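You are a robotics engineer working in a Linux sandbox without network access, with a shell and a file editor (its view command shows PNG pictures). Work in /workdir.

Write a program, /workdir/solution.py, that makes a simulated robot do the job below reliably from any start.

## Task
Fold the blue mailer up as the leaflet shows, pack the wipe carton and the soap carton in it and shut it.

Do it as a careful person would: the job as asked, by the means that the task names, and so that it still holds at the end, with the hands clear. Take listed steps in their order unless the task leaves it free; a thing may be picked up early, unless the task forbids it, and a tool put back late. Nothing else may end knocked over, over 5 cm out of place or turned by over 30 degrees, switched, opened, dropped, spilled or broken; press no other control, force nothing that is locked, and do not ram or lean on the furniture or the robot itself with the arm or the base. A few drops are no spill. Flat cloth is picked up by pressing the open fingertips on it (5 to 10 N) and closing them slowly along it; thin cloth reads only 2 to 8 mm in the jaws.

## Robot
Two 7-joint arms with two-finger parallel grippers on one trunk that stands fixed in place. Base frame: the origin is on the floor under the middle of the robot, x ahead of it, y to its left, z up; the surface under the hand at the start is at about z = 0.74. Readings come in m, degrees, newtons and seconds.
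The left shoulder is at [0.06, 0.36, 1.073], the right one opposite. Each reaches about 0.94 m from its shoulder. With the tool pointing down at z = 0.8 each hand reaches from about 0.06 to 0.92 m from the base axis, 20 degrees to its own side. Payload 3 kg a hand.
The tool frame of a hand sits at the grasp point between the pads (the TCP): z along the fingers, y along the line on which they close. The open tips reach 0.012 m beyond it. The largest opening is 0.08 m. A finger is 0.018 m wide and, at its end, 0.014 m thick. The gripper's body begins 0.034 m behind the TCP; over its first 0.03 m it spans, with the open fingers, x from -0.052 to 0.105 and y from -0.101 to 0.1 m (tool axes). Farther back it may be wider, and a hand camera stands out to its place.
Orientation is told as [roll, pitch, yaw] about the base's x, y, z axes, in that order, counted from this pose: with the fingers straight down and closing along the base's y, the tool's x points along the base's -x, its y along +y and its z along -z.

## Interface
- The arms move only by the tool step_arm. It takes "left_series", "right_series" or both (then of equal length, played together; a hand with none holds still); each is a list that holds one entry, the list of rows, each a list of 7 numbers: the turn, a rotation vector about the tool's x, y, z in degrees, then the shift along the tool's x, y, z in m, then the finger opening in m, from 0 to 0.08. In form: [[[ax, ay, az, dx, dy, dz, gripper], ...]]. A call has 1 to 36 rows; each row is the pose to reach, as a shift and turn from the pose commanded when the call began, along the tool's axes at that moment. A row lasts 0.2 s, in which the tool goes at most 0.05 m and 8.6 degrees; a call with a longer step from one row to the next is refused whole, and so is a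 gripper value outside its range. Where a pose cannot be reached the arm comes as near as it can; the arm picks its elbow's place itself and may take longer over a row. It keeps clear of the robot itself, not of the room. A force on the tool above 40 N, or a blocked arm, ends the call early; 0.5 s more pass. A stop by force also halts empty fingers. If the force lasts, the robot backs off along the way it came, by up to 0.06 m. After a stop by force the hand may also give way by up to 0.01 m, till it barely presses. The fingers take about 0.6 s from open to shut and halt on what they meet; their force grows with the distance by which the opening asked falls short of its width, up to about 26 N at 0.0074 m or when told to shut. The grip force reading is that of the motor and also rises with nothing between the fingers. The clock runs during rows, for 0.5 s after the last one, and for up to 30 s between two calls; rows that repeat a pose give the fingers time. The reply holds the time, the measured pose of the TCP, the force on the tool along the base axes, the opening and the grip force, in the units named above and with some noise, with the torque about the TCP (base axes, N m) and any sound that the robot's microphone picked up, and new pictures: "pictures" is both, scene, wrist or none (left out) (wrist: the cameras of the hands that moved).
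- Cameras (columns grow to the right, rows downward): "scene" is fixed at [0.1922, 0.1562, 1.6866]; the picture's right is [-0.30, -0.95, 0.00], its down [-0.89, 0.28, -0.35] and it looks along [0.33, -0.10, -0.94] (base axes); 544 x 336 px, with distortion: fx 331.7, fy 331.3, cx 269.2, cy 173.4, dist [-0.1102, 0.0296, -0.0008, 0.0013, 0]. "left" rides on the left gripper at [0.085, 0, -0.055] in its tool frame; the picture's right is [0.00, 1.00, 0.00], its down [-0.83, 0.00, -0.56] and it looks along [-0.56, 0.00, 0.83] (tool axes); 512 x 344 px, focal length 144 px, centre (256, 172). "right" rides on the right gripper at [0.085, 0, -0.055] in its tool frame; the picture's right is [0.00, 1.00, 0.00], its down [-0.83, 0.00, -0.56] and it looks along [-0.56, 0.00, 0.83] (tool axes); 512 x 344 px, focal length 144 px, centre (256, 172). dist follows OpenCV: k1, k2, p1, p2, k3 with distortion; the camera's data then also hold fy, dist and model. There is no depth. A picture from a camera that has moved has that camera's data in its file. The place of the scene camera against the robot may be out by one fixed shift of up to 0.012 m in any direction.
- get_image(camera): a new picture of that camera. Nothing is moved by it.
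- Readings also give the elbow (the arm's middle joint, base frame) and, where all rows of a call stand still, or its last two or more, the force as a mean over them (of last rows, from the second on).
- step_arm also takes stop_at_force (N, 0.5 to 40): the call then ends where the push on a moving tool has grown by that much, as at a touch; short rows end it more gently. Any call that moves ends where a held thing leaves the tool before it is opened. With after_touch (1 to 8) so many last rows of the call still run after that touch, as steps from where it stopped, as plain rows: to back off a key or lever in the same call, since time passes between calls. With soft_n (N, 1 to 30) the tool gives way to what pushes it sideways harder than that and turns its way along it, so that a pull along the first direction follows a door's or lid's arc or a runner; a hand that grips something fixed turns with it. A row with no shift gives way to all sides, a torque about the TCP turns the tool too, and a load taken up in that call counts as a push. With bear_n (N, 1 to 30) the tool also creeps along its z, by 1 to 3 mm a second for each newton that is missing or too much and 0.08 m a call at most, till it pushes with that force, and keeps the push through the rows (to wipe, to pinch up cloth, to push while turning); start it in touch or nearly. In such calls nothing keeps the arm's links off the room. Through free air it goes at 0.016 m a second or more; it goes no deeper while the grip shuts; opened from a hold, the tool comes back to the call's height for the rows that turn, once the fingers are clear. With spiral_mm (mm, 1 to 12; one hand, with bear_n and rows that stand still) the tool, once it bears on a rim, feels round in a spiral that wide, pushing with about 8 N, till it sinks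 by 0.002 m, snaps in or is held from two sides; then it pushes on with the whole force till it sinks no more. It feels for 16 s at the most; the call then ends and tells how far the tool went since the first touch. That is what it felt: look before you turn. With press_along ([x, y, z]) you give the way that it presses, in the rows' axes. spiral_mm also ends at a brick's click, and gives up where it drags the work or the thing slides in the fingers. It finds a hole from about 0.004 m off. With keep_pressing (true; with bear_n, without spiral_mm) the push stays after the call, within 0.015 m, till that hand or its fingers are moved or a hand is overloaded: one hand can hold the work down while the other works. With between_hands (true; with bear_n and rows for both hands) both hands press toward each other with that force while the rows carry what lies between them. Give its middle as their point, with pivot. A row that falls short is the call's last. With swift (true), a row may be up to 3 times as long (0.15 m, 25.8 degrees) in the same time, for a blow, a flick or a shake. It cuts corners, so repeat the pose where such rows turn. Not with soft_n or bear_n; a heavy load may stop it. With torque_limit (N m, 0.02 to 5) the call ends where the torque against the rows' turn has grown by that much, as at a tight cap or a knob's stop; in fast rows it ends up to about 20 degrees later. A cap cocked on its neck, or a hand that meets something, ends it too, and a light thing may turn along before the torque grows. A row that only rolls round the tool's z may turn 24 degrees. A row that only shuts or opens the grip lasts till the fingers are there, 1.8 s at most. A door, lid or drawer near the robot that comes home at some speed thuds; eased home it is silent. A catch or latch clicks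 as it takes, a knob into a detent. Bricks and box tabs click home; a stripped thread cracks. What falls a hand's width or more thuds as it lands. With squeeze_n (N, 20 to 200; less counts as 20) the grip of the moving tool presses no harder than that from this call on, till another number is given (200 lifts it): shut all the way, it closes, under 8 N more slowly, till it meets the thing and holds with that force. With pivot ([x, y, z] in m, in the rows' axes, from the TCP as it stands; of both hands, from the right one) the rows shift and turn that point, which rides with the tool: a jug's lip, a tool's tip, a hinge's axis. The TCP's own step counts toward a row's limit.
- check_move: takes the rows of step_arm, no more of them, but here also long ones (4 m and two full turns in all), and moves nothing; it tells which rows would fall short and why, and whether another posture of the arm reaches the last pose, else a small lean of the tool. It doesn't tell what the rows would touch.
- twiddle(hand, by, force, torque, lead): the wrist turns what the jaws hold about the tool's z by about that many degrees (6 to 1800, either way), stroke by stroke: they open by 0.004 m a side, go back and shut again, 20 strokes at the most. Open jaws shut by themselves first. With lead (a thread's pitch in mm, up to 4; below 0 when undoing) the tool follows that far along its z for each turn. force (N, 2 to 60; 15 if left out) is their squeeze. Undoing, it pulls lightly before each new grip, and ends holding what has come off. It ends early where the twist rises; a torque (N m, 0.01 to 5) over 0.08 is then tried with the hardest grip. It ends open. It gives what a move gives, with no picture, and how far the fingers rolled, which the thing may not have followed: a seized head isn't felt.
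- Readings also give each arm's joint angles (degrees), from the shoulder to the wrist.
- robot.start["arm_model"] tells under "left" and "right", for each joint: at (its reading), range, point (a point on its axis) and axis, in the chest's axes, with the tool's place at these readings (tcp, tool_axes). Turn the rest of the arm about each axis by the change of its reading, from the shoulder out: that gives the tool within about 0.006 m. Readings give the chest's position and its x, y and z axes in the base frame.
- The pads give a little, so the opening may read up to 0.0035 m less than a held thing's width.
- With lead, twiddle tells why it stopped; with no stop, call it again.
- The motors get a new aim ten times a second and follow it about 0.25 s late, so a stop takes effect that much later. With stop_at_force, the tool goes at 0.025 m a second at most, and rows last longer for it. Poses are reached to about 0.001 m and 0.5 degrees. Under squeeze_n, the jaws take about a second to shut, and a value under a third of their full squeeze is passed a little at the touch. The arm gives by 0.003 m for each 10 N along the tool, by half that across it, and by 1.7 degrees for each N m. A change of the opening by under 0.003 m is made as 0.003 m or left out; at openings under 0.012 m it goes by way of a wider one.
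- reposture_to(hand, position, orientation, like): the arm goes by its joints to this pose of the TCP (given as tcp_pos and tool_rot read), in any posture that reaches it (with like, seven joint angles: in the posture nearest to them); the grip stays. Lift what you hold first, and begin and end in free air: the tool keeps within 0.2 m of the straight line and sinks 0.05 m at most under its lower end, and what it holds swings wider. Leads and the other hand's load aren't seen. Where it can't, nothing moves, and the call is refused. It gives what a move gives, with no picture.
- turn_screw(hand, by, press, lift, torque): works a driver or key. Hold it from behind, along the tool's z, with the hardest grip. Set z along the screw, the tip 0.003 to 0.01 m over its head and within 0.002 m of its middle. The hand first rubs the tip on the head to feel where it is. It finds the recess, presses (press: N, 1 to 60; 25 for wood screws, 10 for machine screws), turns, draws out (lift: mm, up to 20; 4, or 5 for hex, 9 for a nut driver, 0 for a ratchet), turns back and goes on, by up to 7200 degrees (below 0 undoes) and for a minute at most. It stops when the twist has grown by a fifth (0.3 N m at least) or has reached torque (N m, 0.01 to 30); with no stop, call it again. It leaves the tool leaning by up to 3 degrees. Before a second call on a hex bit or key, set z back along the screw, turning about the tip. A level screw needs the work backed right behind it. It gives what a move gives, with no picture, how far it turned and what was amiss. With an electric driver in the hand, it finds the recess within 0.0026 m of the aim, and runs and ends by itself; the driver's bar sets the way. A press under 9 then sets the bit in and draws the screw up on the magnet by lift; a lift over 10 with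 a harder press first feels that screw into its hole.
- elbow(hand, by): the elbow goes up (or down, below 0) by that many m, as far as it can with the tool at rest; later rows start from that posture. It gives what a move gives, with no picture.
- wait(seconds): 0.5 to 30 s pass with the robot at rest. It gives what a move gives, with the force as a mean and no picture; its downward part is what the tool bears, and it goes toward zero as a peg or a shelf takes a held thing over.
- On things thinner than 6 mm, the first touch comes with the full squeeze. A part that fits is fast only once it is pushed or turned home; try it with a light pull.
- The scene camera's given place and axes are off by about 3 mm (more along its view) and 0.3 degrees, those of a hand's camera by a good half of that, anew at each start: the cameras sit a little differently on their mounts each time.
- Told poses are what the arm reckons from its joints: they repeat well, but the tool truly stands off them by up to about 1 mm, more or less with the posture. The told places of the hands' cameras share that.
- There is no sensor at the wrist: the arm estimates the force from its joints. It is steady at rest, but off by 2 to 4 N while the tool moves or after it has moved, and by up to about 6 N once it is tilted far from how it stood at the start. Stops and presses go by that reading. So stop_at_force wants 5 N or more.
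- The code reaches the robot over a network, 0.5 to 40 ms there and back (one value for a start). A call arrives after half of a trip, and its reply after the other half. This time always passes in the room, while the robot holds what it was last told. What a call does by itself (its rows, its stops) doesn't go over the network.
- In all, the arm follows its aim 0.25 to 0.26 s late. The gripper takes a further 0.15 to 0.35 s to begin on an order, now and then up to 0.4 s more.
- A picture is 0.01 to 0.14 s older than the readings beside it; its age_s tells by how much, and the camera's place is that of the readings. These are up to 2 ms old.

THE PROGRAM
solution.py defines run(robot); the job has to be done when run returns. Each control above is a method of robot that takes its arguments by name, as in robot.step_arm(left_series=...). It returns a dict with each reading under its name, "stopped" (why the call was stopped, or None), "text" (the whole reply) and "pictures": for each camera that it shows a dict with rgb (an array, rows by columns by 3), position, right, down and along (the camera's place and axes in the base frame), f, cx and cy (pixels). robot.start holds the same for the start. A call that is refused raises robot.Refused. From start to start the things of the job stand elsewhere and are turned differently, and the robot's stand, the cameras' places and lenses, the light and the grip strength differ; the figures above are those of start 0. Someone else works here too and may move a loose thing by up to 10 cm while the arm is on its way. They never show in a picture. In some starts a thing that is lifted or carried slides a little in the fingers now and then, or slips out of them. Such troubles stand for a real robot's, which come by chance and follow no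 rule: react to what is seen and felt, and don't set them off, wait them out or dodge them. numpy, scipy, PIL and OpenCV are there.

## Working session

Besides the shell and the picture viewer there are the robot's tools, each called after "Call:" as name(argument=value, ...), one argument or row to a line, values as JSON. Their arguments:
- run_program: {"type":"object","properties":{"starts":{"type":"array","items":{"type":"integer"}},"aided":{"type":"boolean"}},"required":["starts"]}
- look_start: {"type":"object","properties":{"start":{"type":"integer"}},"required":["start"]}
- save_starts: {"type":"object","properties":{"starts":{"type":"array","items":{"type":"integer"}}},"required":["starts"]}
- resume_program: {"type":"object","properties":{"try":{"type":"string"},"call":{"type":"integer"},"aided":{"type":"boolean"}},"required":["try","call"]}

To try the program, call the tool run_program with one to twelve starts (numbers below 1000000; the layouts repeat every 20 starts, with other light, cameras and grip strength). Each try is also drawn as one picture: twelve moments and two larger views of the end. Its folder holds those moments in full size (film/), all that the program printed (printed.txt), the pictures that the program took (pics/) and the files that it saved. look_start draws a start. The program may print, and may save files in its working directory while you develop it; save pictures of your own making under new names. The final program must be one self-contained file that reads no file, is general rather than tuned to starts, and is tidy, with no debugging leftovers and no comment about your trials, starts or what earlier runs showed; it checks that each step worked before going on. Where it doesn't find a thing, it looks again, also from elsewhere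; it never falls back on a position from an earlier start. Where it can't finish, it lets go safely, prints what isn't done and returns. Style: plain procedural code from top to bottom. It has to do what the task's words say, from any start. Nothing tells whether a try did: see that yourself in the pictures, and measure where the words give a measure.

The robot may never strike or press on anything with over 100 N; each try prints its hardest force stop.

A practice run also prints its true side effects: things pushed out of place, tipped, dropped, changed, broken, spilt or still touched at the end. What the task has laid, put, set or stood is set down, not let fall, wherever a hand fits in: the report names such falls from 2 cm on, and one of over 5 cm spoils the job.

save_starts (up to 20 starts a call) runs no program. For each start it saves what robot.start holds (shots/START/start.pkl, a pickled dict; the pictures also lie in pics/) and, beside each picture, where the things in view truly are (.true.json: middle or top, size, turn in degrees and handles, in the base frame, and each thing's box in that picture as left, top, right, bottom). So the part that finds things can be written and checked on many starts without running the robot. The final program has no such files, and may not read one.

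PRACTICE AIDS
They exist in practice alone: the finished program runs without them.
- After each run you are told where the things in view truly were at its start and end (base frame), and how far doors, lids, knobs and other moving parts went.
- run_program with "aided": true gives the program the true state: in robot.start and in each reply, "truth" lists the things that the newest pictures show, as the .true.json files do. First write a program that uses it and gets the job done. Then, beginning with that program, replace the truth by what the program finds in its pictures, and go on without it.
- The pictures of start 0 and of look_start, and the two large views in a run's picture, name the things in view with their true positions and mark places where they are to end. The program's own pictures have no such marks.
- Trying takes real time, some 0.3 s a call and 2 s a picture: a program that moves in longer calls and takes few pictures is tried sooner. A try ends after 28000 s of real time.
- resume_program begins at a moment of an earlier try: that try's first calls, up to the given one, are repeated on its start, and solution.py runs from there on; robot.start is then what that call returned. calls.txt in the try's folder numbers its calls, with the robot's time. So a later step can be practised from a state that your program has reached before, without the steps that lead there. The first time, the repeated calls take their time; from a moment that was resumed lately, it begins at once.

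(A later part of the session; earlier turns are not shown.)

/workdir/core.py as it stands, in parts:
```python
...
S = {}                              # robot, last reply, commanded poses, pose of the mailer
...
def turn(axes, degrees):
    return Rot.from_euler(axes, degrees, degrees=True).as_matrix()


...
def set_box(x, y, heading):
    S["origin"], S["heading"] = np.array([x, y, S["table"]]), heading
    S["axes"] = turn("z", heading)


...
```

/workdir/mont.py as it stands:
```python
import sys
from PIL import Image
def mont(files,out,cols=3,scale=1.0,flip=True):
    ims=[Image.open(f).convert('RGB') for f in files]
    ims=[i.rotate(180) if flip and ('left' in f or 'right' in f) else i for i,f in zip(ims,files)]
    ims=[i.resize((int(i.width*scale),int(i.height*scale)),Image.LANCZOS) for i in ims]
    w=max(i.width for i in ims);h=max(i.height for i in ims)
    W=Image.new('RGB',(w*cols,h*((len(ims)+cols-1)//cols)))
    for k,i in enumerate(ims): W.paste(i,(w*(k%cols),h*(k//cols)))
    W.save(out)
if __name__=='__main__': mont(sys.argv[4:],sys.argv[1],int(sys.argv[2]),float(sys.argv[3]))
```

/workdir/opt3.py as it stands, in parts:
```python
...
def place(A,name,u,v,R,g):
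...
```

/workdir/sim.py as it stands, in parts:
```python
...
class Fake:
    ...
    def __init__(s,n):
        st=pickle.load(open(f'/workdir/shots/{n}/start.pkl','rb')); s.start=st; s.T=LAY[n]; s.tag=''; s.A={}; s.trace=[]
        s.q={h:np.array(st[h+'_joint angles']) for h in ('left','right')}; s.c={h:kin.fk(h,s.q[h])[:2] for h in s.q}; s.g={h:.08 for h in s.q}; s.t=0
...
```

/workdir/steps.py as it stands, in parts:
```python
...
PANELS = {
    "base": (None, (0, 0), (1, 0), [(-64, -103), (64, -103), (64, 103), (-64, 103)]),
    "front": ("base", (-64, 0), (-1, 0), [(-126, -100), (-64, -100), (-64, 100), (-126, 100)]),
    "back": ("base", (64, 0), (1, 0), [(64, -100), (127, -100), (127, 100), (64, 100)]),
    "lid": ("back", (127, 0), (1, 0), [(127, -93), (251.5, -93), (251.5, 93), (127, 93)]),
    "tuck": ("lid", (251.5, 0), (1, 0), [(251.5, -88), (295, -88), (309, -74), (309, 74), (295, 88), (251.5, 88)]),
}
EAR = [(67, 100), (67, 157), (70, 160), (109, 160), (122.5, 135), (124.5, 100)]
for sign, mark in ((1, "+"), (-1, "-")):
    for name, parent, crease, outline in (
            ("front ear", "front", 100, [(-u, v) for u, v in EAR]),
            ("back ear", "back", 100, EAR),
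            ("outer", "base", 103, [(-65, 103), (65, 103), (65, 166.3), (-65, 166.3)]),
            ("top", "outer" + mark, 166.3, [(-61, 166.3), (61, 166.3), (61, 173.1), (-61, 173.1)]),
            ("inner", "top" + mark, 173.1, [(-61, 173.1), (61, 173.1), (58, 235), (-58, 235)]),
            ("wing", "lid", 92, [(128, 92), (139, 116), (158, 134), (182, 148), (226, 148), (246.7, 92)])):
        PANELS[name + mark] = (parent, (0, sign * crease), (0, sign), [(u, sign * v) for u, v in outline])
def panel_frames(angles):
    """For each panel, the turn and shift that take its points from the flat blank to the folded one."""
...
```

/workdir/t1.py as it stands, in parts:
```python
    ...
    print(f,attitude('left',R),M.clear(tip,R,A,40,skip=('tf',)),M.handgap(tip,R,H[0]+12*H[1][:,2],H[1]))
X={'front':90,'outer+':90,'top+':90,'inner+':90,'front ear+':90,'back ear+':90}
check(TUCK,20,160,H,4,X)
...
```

View /workdir/runs/047_start2/film.png

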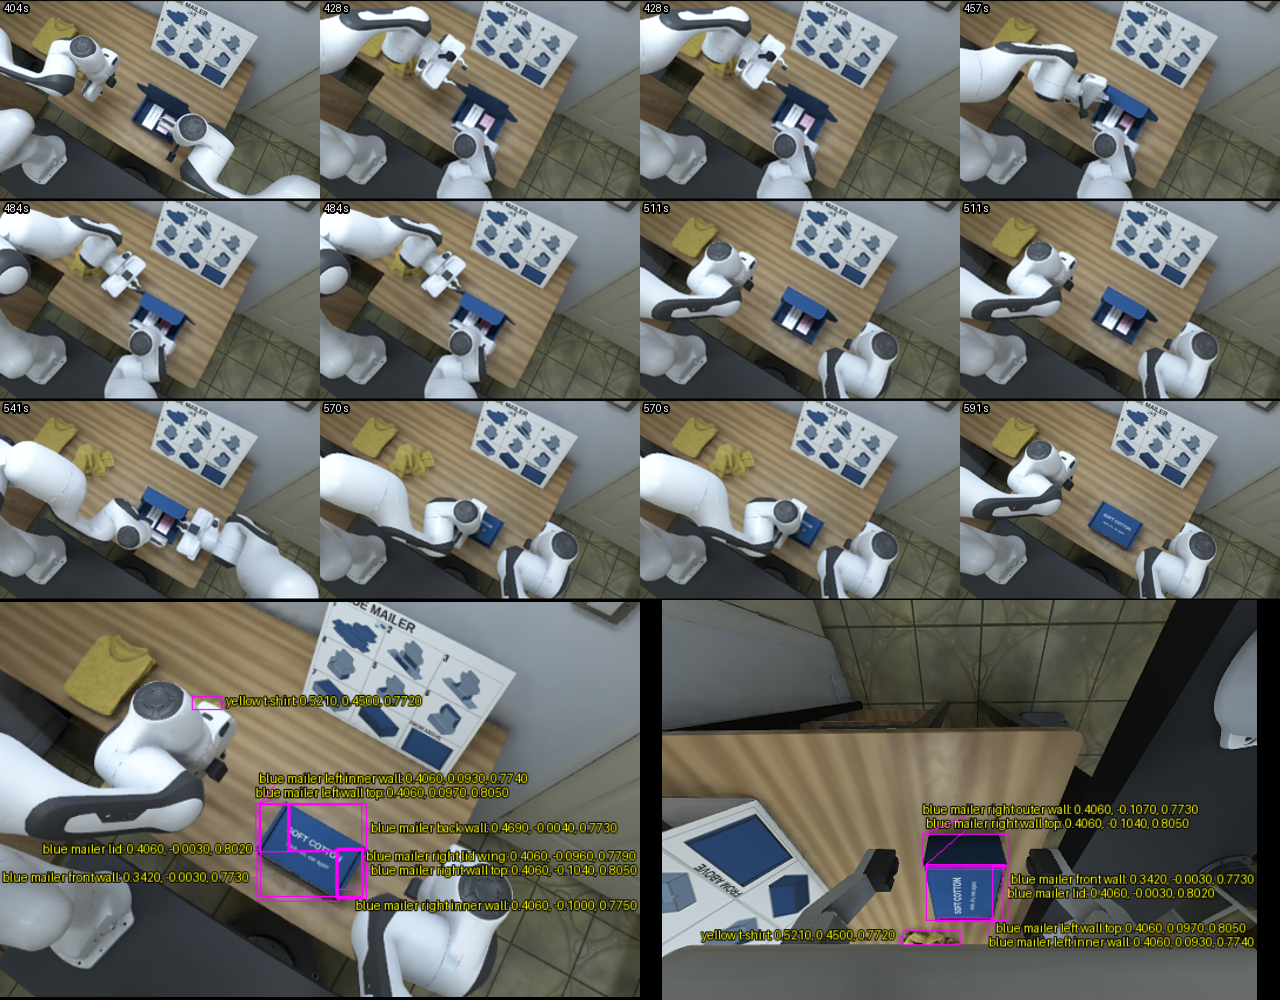

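View /workdir/v/lay.png

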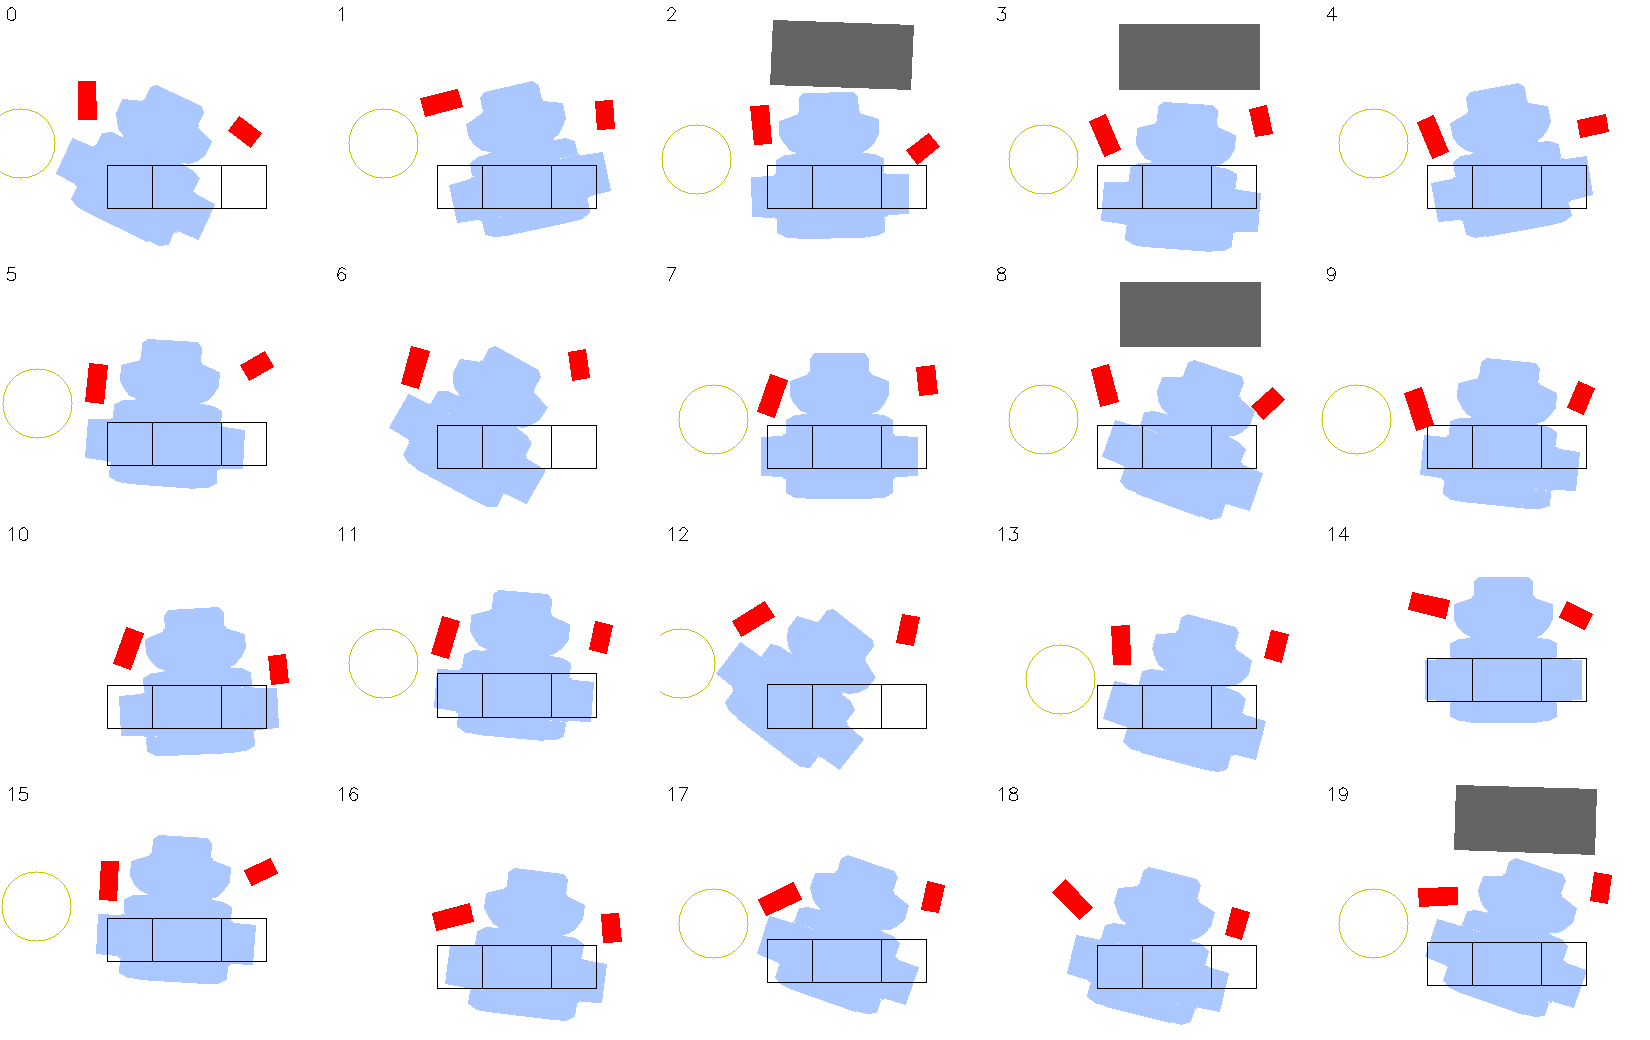

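```bash
cd /workdir && ls shots shots/0 shots/0/pics; python3 mont.py v/a.png 5 0.62 $(for i in $(seq 0 19); do ls shots/$i/pics/*scene.png; done); python3 mont.py v/b.png 5 0.62 $(for i in $(seq 0 9); do ls shots/$i/pics/*left.png shots/$i/pics/*right.png; done); cat runs/046_start2/pics/270_right.json; for r in runs/0*; do echo -n "$(basename $r | cut -c1-3):$(ls $r/pics 2>/dev/null| grep -c png) "; done
```

```text
shots:
0
1
10
11
12
13
14
15
16
17
18
19
2
3
4
5
6
7
8
9

shots/0:
pics
start.pkl

shots/0/pics:
000_left.json
000_left.png
000_left.true.json
000_right.json
000_right.png
000_right.true.json
000_scene.json
000_scene.png
000_scene.true.json
{"position": [0.4109, -0.3396, 0.966], "right": [-0.9998, 0.0203, -0.0019], "down": [0.0158, 0.8257, 0.564], "along": [0.013, 0.5638, -0.8258], "f": 144.5, "cx": 256.0, "cy": 172.0, "age_s": 0.047}002:3 003:18 004:7 005:5 006:5 007:5 008:2 009:2 010:1 011:1 012:2 013:2 014:1 015:1 016:1 017:1 018:3 019:1 020:5 021:3 022:5 023:7 024:4 025:5 026:2 027:5 028:7 029:1 030:2 031:1 032:5 033:3 034:1 035:3 036:1 037:1 038:0 039:1 040:1 041:0 042:1 043:0 044:3 045:7 046:3 047:1 
```

View /workdir/v/a.png

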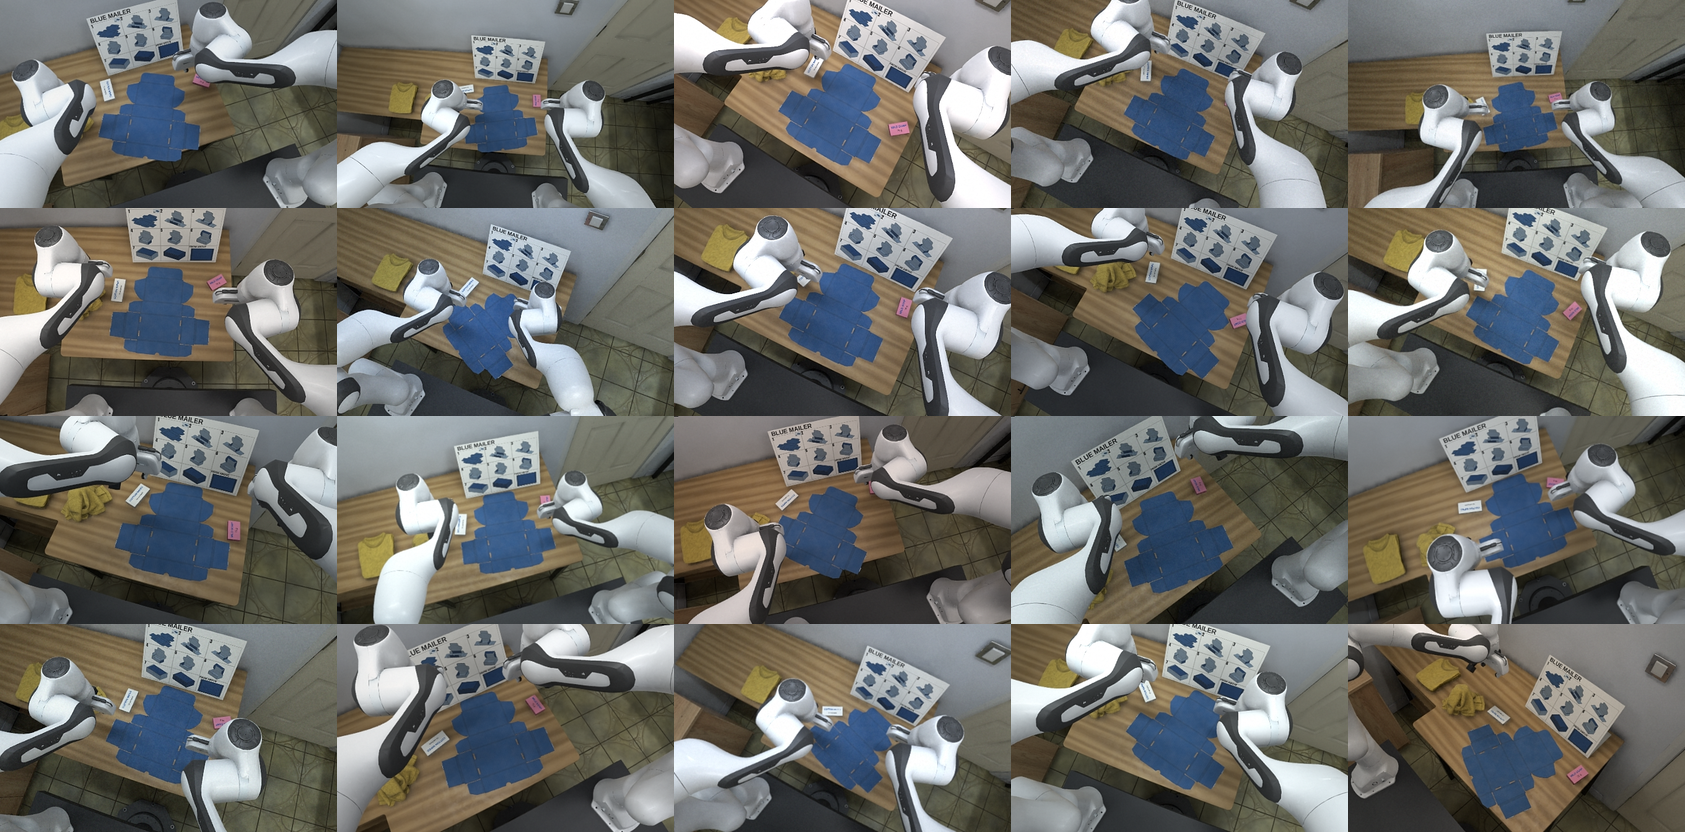

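View /workdir/v/b.png

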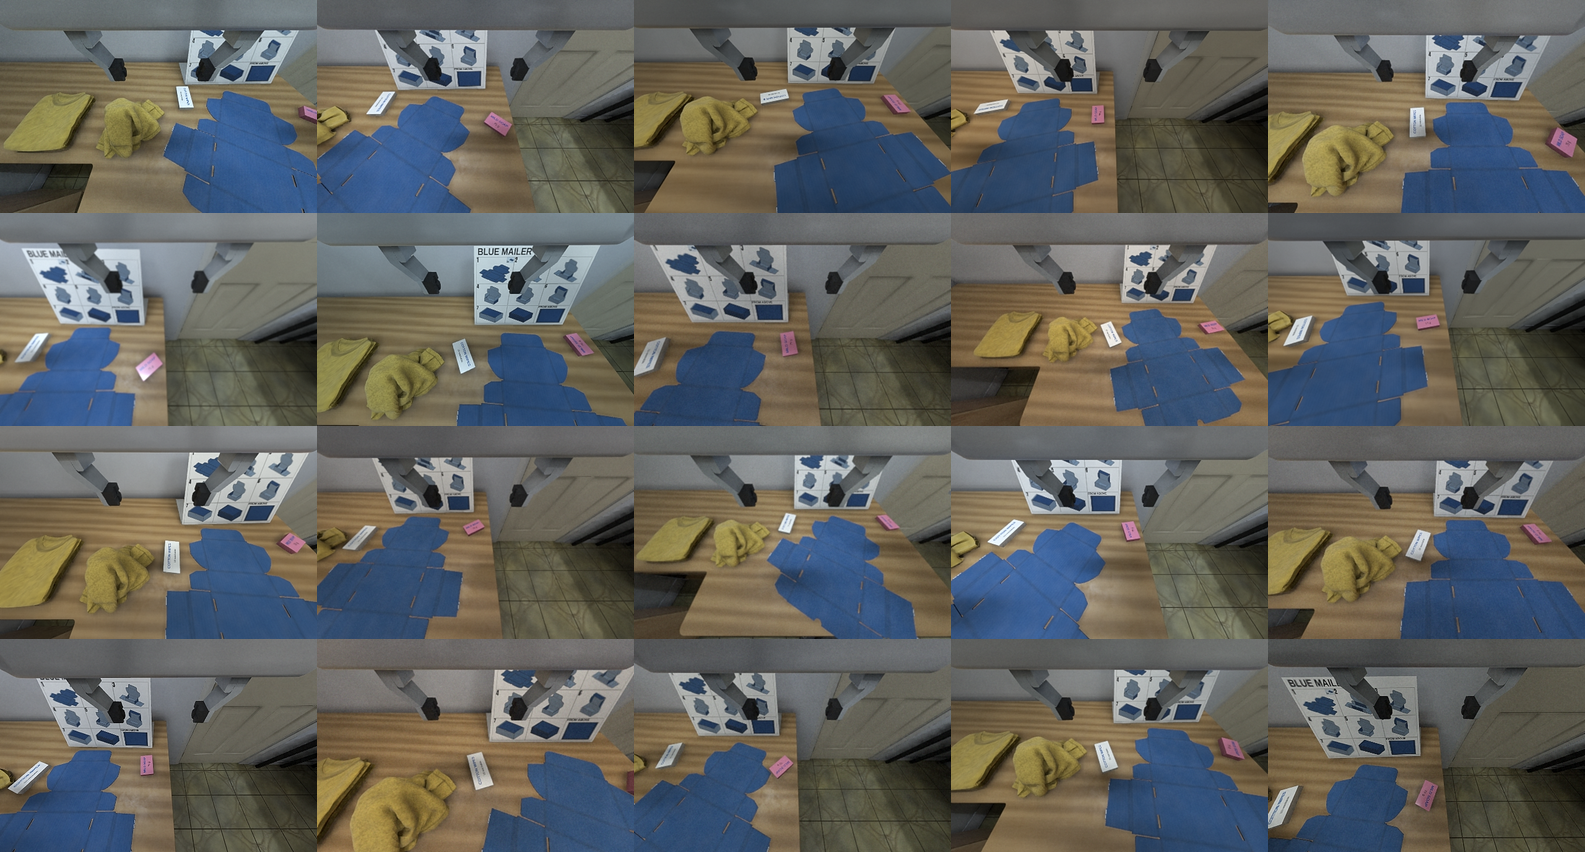

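```bash
cd /workdir && cat > vision.py <<'E'


def colours(rgb):
    """Masks of the mailer's blue and of the table's wood."""
    red, green, blue = np.moveaxis(rgb + 4, -1, 0)
    return (blue > 1.55 * red) & (blue > 1.18 * green), (red > 1.18 * blue) & (green > 1.05 * blue) & (red > 45)


def border(measure, inside, outside):
    """Points, finer than a pixel, where `measure` is half way between a region and what lies beside it."""
    box = np.ones((7, 7), np.uint8)
    near = [cv2.dilate(cv2.morphologyEx(m.astype(np.uint8), cv2.MORPH_OPEN, box[:3, :3]), box) > 0 for m in (inside, outside)]
    level = measure - (cv2.dilate(measure, box) + cv2.erode(measure, box)) / 2
    slope = np.stack(np.gradient(measure)[::-1], -1)
    found = near[0] & near[1] & (np.abs(level) < 0.5 * np.linalg.norm(slope, axis=-1))
    return np.argwhere(found)[:, ::-1] + 0.5 - level[found, None] * slope[found] / (slope[found] ** 2).sum(1, keepdims=True)


def view_of(camera, picture):
    rgb = cv2.GaussianBlur(np.float32(picture["rgb"]), (0, 0), 0.7)
    edge = border(rgb[..., 2] - rgb[..., 0], *colours(rgb))
    return dict(picture, camera=camera, rgb=rgb, edge=edge[::len(edge) // 500 + 1])


def project(view, points, error=None):
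    """The pixels at which a camera, with its mounting error, sees these points of the base frame."""
    error = S["errors"][view["camera"]] if error is None else error
    seen = (points - 1000 * np.array(view["position"])) @ np.array([view["right"], view["down"], view["along"]]).T
    seen = (seen - error[:3]) @ cv2.Rodrigues(np.radians(error[3:] / 10))[0]
    flat = seen[..., :2] / np.maximum(seen[..., 2:], 5)
    square = np.minimum((flat ** 2).sum(-1, keepdims=True), 2)
    k1, k2 = view.get("dist", (0, 0))[:2]
    return flat * (1 + k1 * square + k2 * square ** 2) * [view["f"], view.get("fy", view["f"])] + [view["cx"], view["cy"]]


def slabs(place, angles):
    """The corners of every panel in the base frame."""
    axes, frames = turn("z", place[2]), panel_frames(angles)
    return [(np.array([(*p, z) for p in PANELS[name][3] for z in (-1.5, 1.5)]) @ fold.T + shift) @ axes.T + [*place[:2], S["table"]]
            for name, (fold, shift) in frames.items()]


def misfit(view, solids, error=None):
    """How far each edge point of a view lies outside the outline of these convex solids, in pixels."""
    pixels = np.split(project(view, np.vstack(solids), error), np.cumsum([len(s) for s in solids])[:-1])
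    distances = []
    for corners in pixels:
        hull = corners[cv2.convexHull(np.float32(corners), returnPoints=False)[:, 0]]
        normals = (np.roll(hull, -1, 0) - hull)[:, ::-1] * [1, -1]
        normals /= np.linalg.norm(normals, axis=1, keepdims=True) + 1e-9
        distances.append((normals @ view["edge"].T - (normals * hull).sum(1, keepdims=True)).max(0))
    return np.min(distances, axis=0)
E
cat > vt.py <<'E'
import json,pickle,time,glob,sys
exec(open('core.py').read()+open('steps.py').read()+open('vision.py').read())
from scipy.optimize import least_squares
np.set_printoptions(precision=1, suppress=True, linewidth=200)
LAY=pickle.load(open('layouts.pkl','rb'))
S.update(table=740.,errors={c:np.zeros(6) for c in ('left','right','scene')},angles={})
def load(f):
    p=json.load(open(f[:-4]+'.json')); p['rgb']=cv2.imread(f)[...,::-1]; return view_of(f[:-4].split('_')[-1],p)
def draw(v,solids,k=2):
    im=cv2.resize(np.uint8(np.clip(v['rgb']*1.3,0,255))[...,::-1],None,fx=k,fy=k,interpolation=cv2.INTER_CUBIC)
    for s in solids: cv2.polylines(im,[np.int32(cv2.convexHull(np.float32(project(v,s)))*k*16-8)],True,(0,255,255),1,cv2.LINE_AA,4)
    for p,r in zip(v['edge'],misfit(v,solids)): cv2.circle(im,tuple(np.int32(p*k)),1,(0,255,0) if abs(r)<1 else (0,0,255) if r>0 else (255,0,255),-1)
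    return im[:336*k,:512*k] if v['camera']=='scene' else im[::-1,::-1][8*k:]
def sheet(ims,cols,f='v/a.png'):
    ims=ims+[ims[0]*0]*(-len(ims)%cols); cv2.imwrite(f,np.vstack([np.hstack(ims[i:i+cols]) for i in range(0,len(ims),cols)]))
def truth(n): b=LAY[n]['blue mailer']; return np.array([1000*b['centre'][0],1000*b['centre'][1],b['yaw']+90.])
E
cat > t4.py <<'E'
from vt import *
ALL=[]
for n in range(20):
    st=pickle.load(open(f'shots/{n}/start.pkl','rb')); V=[view_of(c,p) for c,p in st['pictures'].items()]; t=truth(n)
    W=[v for v in V if v['camera']!='scene']
    def res(x):
        so=slabs(t+x[:3],{}); return np.concatenate([misfit(v,so,x[3+6*i:9+6*i]) for i,v in enumerate(W)]+[np.repeat(x[3:]/6,9)])
    t0=time.time(); r=least_squares(res,np.zeros(15),loss='cauchy',f_scale=1,diff_step=None,max_nfev=20,ftol=1e-4)
    print(n,r.x,'%.2f'%np.median(abs(r.fun)),'%.1fs'%(time.time()-t0))
    for i,v in enumerate(W):
        e=r.x[3+6*i:9+6*i]; A=np.array([v['right'],v['down'],v['along']]); E=border(v['rgb'][...,2]-v['rgb'][...,0],*colours(v['rgb']))
        d=np.c_[(E-[v['cx'],v['cy']])/v['f'],np.ones(len(E))]@cv2.Rodrigues(np.radians(e[3:]/10))[0].T@A; o=1000*np.array(v['position'])+e[:3]@A
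        P=o+d*((741.5-o[2])/d[:,2:]); p=t+r.x[:3]; ALL.append((P-[*p[:2],0])@turn('z',p[2]))
    if n==2: sheet([draw(v,slabs(t+r.x[:3],{}),2) for v in W],2,'v/b.png')
P=np.vstack(ALL); im=np.full((1000,1850,3),255,np.uint8)
f=lambda u,v:(int(4*(u+140)),int(4*(245-abs(v))))
for u,v,_ in P:
    if abs(u)<400 and abs(v)<300: cv2.circle(im,f(u,v),0,(255,0,0))
for p in PANELS.values():
    if p[3][2][1]>0: cv2.polylines(im,[np.array([f(u,max(v,0)) for u,v in p[3]])],True,(0,0,255))
cv2.imwrite('v/a.png',im)
E
python3 t4.py
```

```text
0 [-0.1 -2.2  0.2 -2.5 -1.9  0.  -0.8 -0.4  0.6  2.5  0.2  2.5  0.8  0.8 -2.1] 0.17 0.3s
1 [-1.6  1.5 -0.3 -2.4 -0.   1.3 -0.4  1.3  1.   2.4 -1.9  1.4 -1.5  1.2  1.3] 0.19 0.2s
2 [ 2.2  2.  -0.5 -3.3 -0.3  1.3 -1.5  2.9  2.   3.3  1.1 -2.8 -0.9 -1.9 -1.1] 0.21 1.0s
3 [ 2.5  1.   0.4 -2.6  1.8 -1.2 -2.1  2.   1.7  2.6 -0.4 -0.8 -3.4 -1.2 -0.5] 0.21 0.4s
4 [ 0.4 -0.3  0.  -2.1 -0.2  3.6 -2.2  1.2  2.1  2.1 -1.3 -0.5 -1.2 -0.9 -0.4] 0.20 0.2s
5 [ 0.3  0.4  0.1 -1.2 -0.7 -0.8 -0.9  2.4  0.7  1.2  0.   1.9 -0.6 -1.6 -1.3] 0.20 0.2s
6 [ 1.   1.5 -0.1 -0.8 -0.6 -3.  -2.7  0.4  0.4  0.8  0.7  2.6  0.1  0.5 -1.5] 0.24 0.2s
7 [ 0.   1.3  0.1 -2.1  1.4 -2.5 -2.4  3.8  2.3  2.1  1.2 -1.5 -2.9 -1.  -1.2] 0.22 0.2s
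8 [ 1.3  0.4  0.  -2.5 -1.  -2.8 -1.5  0.9 -0.7  2.5  0.9  3.3 -0.5 -4.  -3.6] 0.22 0.2s
9 [ 0.2 -0.4 -0.2 -0.8 -0.6  0.6 -3.   0.7  0.6  0.8 -0.2  0.7 -1.3 -3.  -2.6] 0.21 0.2s
10 [ 1.8  0.6 -0.  -2.2  0.1 -0.3 -1.6  2.3  0.2  2.2  0.5 -0.6 -0.5 -0.7  0.6] 0.19 0.2s
11 [ 1.3  0.8 -0.6 -0.4 -0.3 -0.3 -1.   2.3  3.9  0.4  1.4 -1.2  0.1 -0.9 -3. ] 0.20 0.3s
12 [ 1.  -0.1  0.  -2.2  0.2 -2.7 -6.4  0.5  0.7  2.2  1.3  0.1 -0.5  1.4 -1.2] 0.22 0.2s
13 [ 0.3 -1.5  0.3 -1.6 -0.3  2.4 -2.1 -1.4  0.4  1.6  0.5 -2.8  0.4 -3.  -2.4] 0.22 0.2s
14 [ 0.3  0.9  0.   0.8 -1.1 -2.3 -0.9  0.5  0.1 -0.8  0.7  3.6 -1.7 -1.1 -2.3] 0.22 0.2s
15 [ 1.6  0.8  0.3 -1.6 -0.   0.8 -1.7  0.1  1.2  1.6  0.2 -1.  -3.2 -3.  -2.6] 0.21 0.2s
16 [ 4.   0.2  0.1 -1.1  1.8 -2.7 -6.5  0.8  1.5  1.1  0.8 -1.4 -2.9 -0.4 -1. ] 0.24 0.2s
17 [ 0.1  1.2  0.7 -0.   0.9 -0.6 -2.6  0.3 -0.7  0.  -0.2 -0.4  0.4 -3.4 -0.6] 0.20 0.2s
18 [ 1.6  1.6  0.4 -1.2 -0.4 -2.  -3.1  1.7  1.2  1.2  0.8  1.2 -1.2 -0.5 -1.7] 0.20 0.1s
19 [ 0.8 -0.4 -0.2 -2.4 -0.8  1.3 -2.5  1.2  1.   2.4  0.3 -0.5 -1.2 -1.7 -0.2] 0.19 0.1s
```

View /workdir/v/a.png

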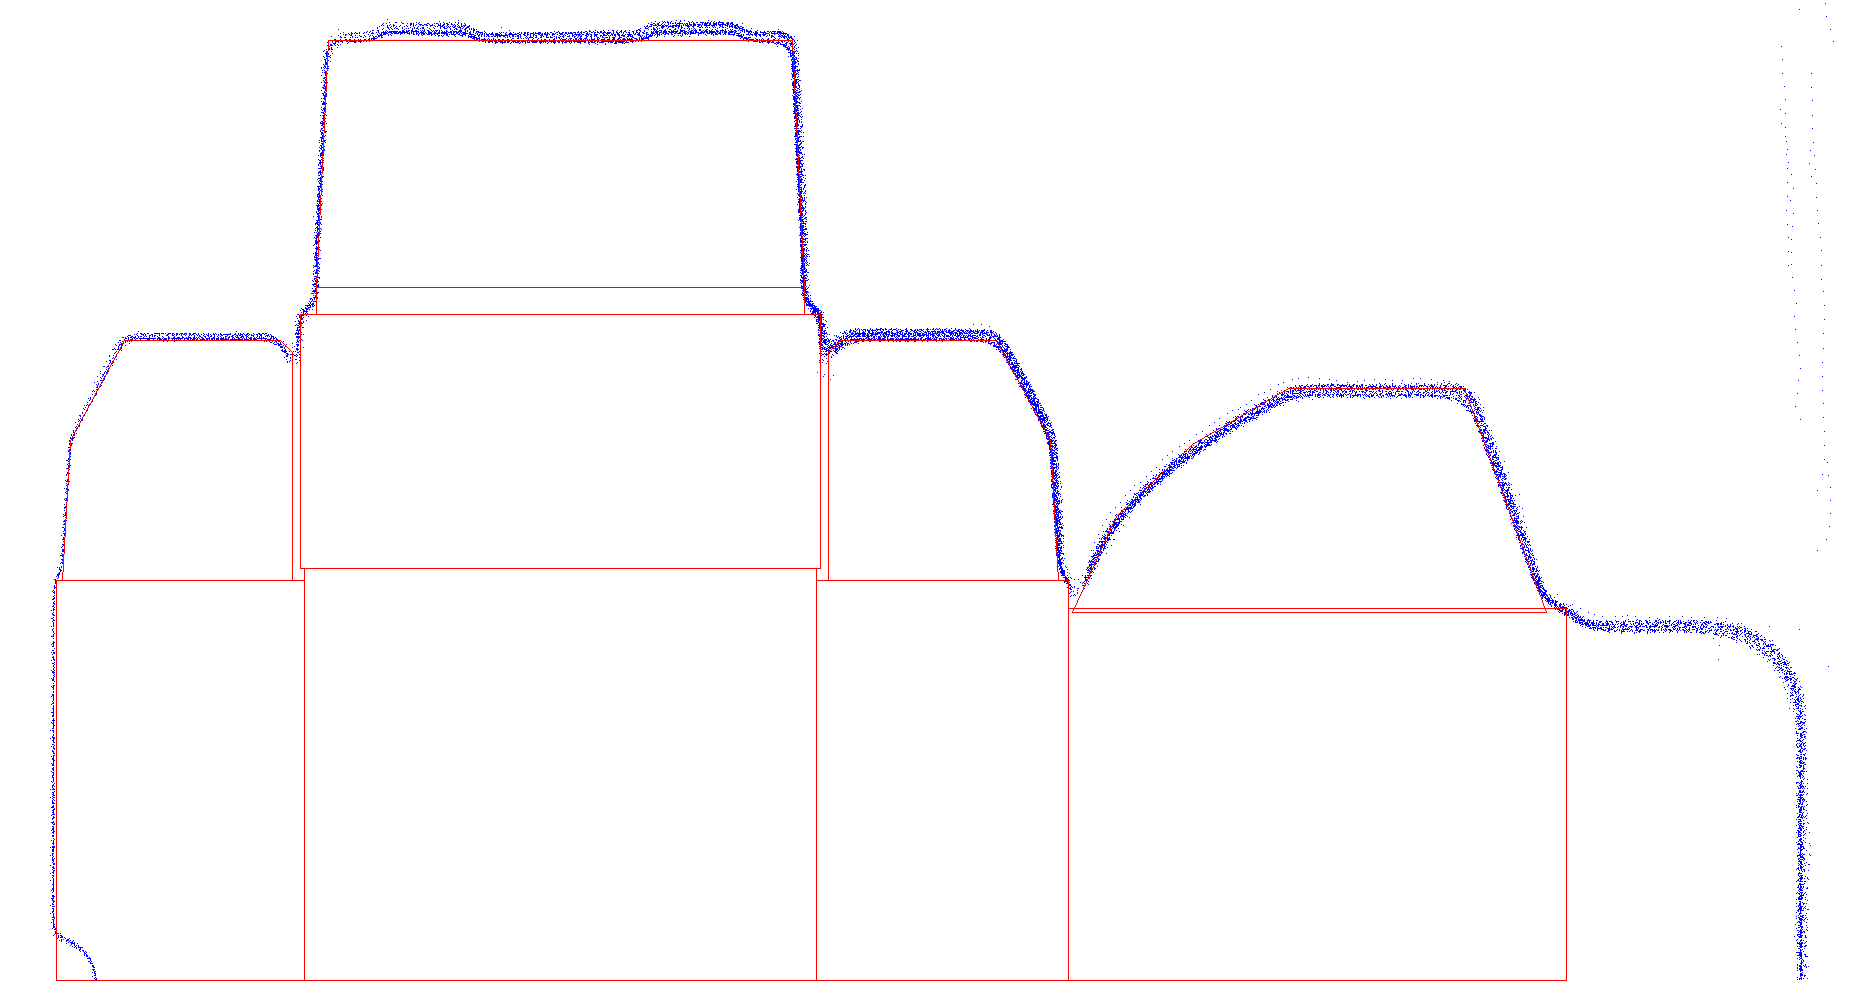

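```bash
cd /workdir && cat > t4.py <<'E'
from vt import *
D=dict(fu=126,ev=160,e1=109,e2=122.5,e3=124.5,iv=235,i1=61,i2=58,wv=148,w1=139,w2=158,w3=182,w4=226,w5=246.7,tu=309,tv=88,tc=14,dil=0)
def model(d):
    g=dict(zip(D,d)); globals().update(g)
    def st(n,o): PANELS[n]=(*PANELS[n][:3],o)
    st('front',[(-fu,-100),(-64,-100),(-64,100),(-fu,100)]); st('tuck',[(251.5,-tv),(tu-tc,-tv),(tu,tc-tv),(tu,tv-tc),(tu-tc,tv),(251.5,tv)])
    E=[(67,100),(67,ev-3),(70,ev),(e1,ev),(e2,135),(e3,100)]
    for s,m in((1,'+'),(-1,'-')):
        for n,o in (('front ear',[(-u,v) for u,v in E]),('back ear',E),('inner',[(-i1,173.1),(i1,173.1),(i2,iv),(-i2,iv)]),('wing',[(128,92),(w1,116),(w2,134),(w3,wv),(w4,wv),(w5,92)])): st(n+m,[(u,s*v) for u,v in o])
        for k in(1,-1): PANELS['tab%d'%k+m]=('inner'+m,(0,s*235),(0,s),[(k*u,s*v) for u,v in [(21,iv),(45,iv),(43,iv+2.5),(23,iv+2.5)]])
VV=[[view_of(c,p) for c,p in pickle.load(open(f'shots/{n}/start.pkl','rb'))['pictures'].items() if c!='scene'] for n in range(20)]
K=len(D); d0=np.array(list(D.values()))
def parts(x):
    model(d0+x[:K]); o=[]
    for n,W in enumerate(VV):
        y=x[K+15*n:][:15]; so=slabs(truth(n)+y[:3],{})
        o.append(np.concatenate([misfit(v,so,y[3+6*i:9+6*i])-dil for i,v in enumerate(W)]+[np.repeat(y[3:]/7,9),np.repeat(y[:3]/1.5,16)]))
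    return o
x=np.zeros(K+300); L=np.cumsum([0]+[len(p) for p in parts(x)]); sp=np.zeros((L[-1],K+300),bool); sp[:,:K]=1
for n in range(20): sp[L[n]:L[n+1],K+15*n:K+15*n+15]=1
r=least_squares(lambda x:np.concatenate(parts(x)),x,jac_sparsity=sp,loss='cauchy',f_scale=1,max_nfev=30)
print({k:round(float(v),2) for k,v in zip(D,d0+r.x[:K])},np.median(abs(r.fun))); Y=r.x[K:].reshape(20,15); print(Y.mean(0),Y.std(0),sep='\n')
E
time python3 t4.py
```

```text
{'fu': 126.92, 'ev': 159.91, 'e1': 109.13, 'e2': 122.77, 'e3': 125.17, 'iv': 234.49, 'i1': 61.42, 'i2': 58.31, 'wv': 146.16, 'w1': 139.15, 'w2': 159.51, 'w3': 182.39, 'w4': 225.99, 'w5': 246.48, 'tu': 308.98, 'tv': 87.71, 'tc': 14.18, 'dil': -0.35} 0.15894128514467992
[-0.   0.1  0.  -0.   0.  -0.1 -0.   0.1  0.1 -0.1 -0.  -0.   0.1 -0.1 -0.1]
[0.4 0.4 0.3 0.5 0.6 0.7 0.4 0.6 0.4 0.7 0.6 0.8 0.4 0.7 0.5]
real	0m44.606s
user	0m45.085s
sys	0m0.546s
```

```bash
cd /workdir && python3 - <<'E'
s=open('steps.py').read()
s=s.replace("[(-126, -100), (-64, -100), (-64, 100), (-126, 100)]","[(-126.8, -100), (-64, -100), (-64, 100), (-126.8, 100)]")
s=s.replace("(122.5, 135), (124.5, 100)]","(122.8, 135), (125.2, 100)]").replace("[(-61, 173.1), (61, 173.1), (58, 235), (-58, 235)]","[(-61.4, 173.1), (61.4, 173.1), (58.3, 235.3), (-58.3, 235.3)]")
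s=s.replace("(158, 134), (182, 148), (226, 148), (246.7, 92)","(159.5, 134), (182.4, 146.2), (226, 146.2), (246.5, 92)")
open('steps.py','w').write(s)
s=open('vision.py').read().replace("return np.min(distances, axis=0)","return np.min(distances, axis=0) + 0.35")
s+='''

def settle(residuals, guess):
    """The values near a guess that leave the least residuals, stray edge points aside."""
    for scale in (5, 0.8):
        guess = guess + 10 * least_squares(lambda x: residuals(guess + 10 * x), 0 * guess, loss="cauchy", f_scale=scale, max_nfev=15, ftol=1e-3).x
    return guess


def best_of(residuals, guesses, scale):
    return min(guesses, key=lambda guess: np.log1p((residuals(guess) / scale) ** 2).sum())


def fit_mailer(views, unsure):
    """The mailer's place and the angles of its creases that fit these views, and the share of edges they explain."""
    names = list(dict.fromkeys([*unsure, *S["angles"]]))
    expected = np.array([S["angles"].get(name, 0) for name in names], float)
    spread = np.array([40 if name in unsure else 8 for name in names])

    def residuals(values):
        solids = slabs(values[:3], dict(zip(names, values[3:])))
        return np.concatenate([misfit(view, solids) for view in views] + [np.repeat((values[3:] - expected) / spread / 4, 16)])

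    values = settle(residuals, np.r_[S["origin"][:2], S["heading"], expected])
    for k in range(len(unsure)):
        values = best_of(residuals, [np.r_[values[:3 + k], angle, values[4 + k:]] for angle in (values[3 + k], *range(0, 100, 8))], 2)
    values = settle(residuals, values)
    return values[:3], dict(zip(names, values[3:])), np.mean(np.abs(residuals(values)) < 1.5)
'''
open('vision.py','w').write(s)
E
for r in 025 028 030 032 040 044 045 046 047; do echo $r $(ls runs/${r}_start2/pics | grep png | sed 's/.png//'); done
```

```text
025 000_left 000_right 000_scene 002_right 003_left
028 035_right 036_left 058_right 059_left 075_right 076_left 077_scene
030 079_scene 091_right
032 093_right 110_right 111_left 129_right 130_left
040 178_right
044 197_right 198_left 203_left
045 198_right 199_left 204_left 214_right 219_right 220_left 221_scene
046 270_right 271_left 272_scene
047 287_left
```

```bash
cd /workdir && cat > t4.py <<'E'
from vt import *
both=lambda **k:{n.replace('_',' ')+m:v for n,v in k.items() for m in '+-'}
done=dict(front=90,back=90,lid=0,tuck=0,**both(front_ear=90,back_ear=90,outer=90,top=90,inner=90,wing=0))
C=[('025','002 003',(413,49,1),dict(front=80),['front']),
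('028','058 059',(414,50,.4),dict(front=80,back=44,lid=0),['front','back']),
('028','075 076 077',(414,50,.4),dict(front=80,back=75,lid=0,tuck=0),['front','back']),
('032','129 130',(438,-5,0),dict(front=80,back=75,lid=0,**both(front_ear=85,back_ear=85)),['front','back','front ear+','back ear-']),
('045','219 220 221',(436,-4,-.6),done,['outer+','outer-']),
('046','270 271 272',(436,-3,-1),dict(done,tuck=90,**both(wing=90)),['tuck','wing+','wing-']),
('047','287',(406,-3.5,0),dict(done,tuck=90,lid=90,**both(wing=90)),['lid'])]
ims=[]
for r,ns,t,A,un in C:
    V=[load(glob.glob(f'runs/{r}_start2/pics/{n}_*.png')[0]) for n in ns.split()]
    set_box(t[0]+8,t[1]-8,t[2]+3); S['angles']=A; t0=time.time(); p,a,q=fit_mailer(V,un)
    print(r,p-t,{k:round(v) for k,v in a.items()},'%.2f'%q,'%.1fs'%(time.time()-t0)); ims+=[draw(v,slabs(p,a),1) for v in V]
sheet(ims,4)
E
python3 t4.py
```

```text
025 [-0.3  1.  -0.5] {'front': 0} 0.85 0.2s
028 [-0.5  0.7 -0.2] {'front': 81, 'back': 45, 'lid': 1} 0.95 0.2s
028 [-1.   0.1 -0.3] {'front': 81, 'back': 78, 'lid': -19, 'tuck': -9} 0.82 0.6s
032 [-0.6 -0.8 -0.3] {'front': 77, 'back': 74, 'front ear+': 85, 'back ear-': 90, 'lid': 5, 'front ear-': 88, 'back ear+': 87} 0.93 0.7s
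045 [ 0.1  1.4 -0.4] {'outer+': 83, 'outer-': 89, 'front': 92, 'back': 90, 'lid': 0, 'tuck': -1, 'front ear+': 90, 'front ear-': 90, 'back ear+': 90, 'back ear-': 90, 'top+': 85, 'top-': 91, 'inner+': 89, 'inner-': 91, 'wing+': 3, 'wing-': 13} 0.85 1.0s
046 [ 0.1  1.6 -0. ] {'tuck': 87, 'wing+': 59, 'wing-': 53, 'front': 92, 'back': 94, 'lid': -8, 'front ear+': 89, 'front ear-': 90, 'back ear+': 90, 'back ear-': 90, 'outer+': 84, 'outer-': 87, 'top+': 80, 'top-': 90, 'inner+': 90, 'inner-': 90} 0.83 0.9s
047 [ 0.3  0.8 -0.1] {'lid': 90, 'front': 93, 'back': 92, 'tuck': 90, 'front ear+': 90, 'front ear-': 90, 'back ear+': 90, 'back ear-': 90, 'outer+': 91, 'outer-': 88, 'top+': 90, 'top-': 90, 'inner+': 90, 'inner-': 90, 'wing+': 90, 'wing-': 90} 1.00 0.4s
```

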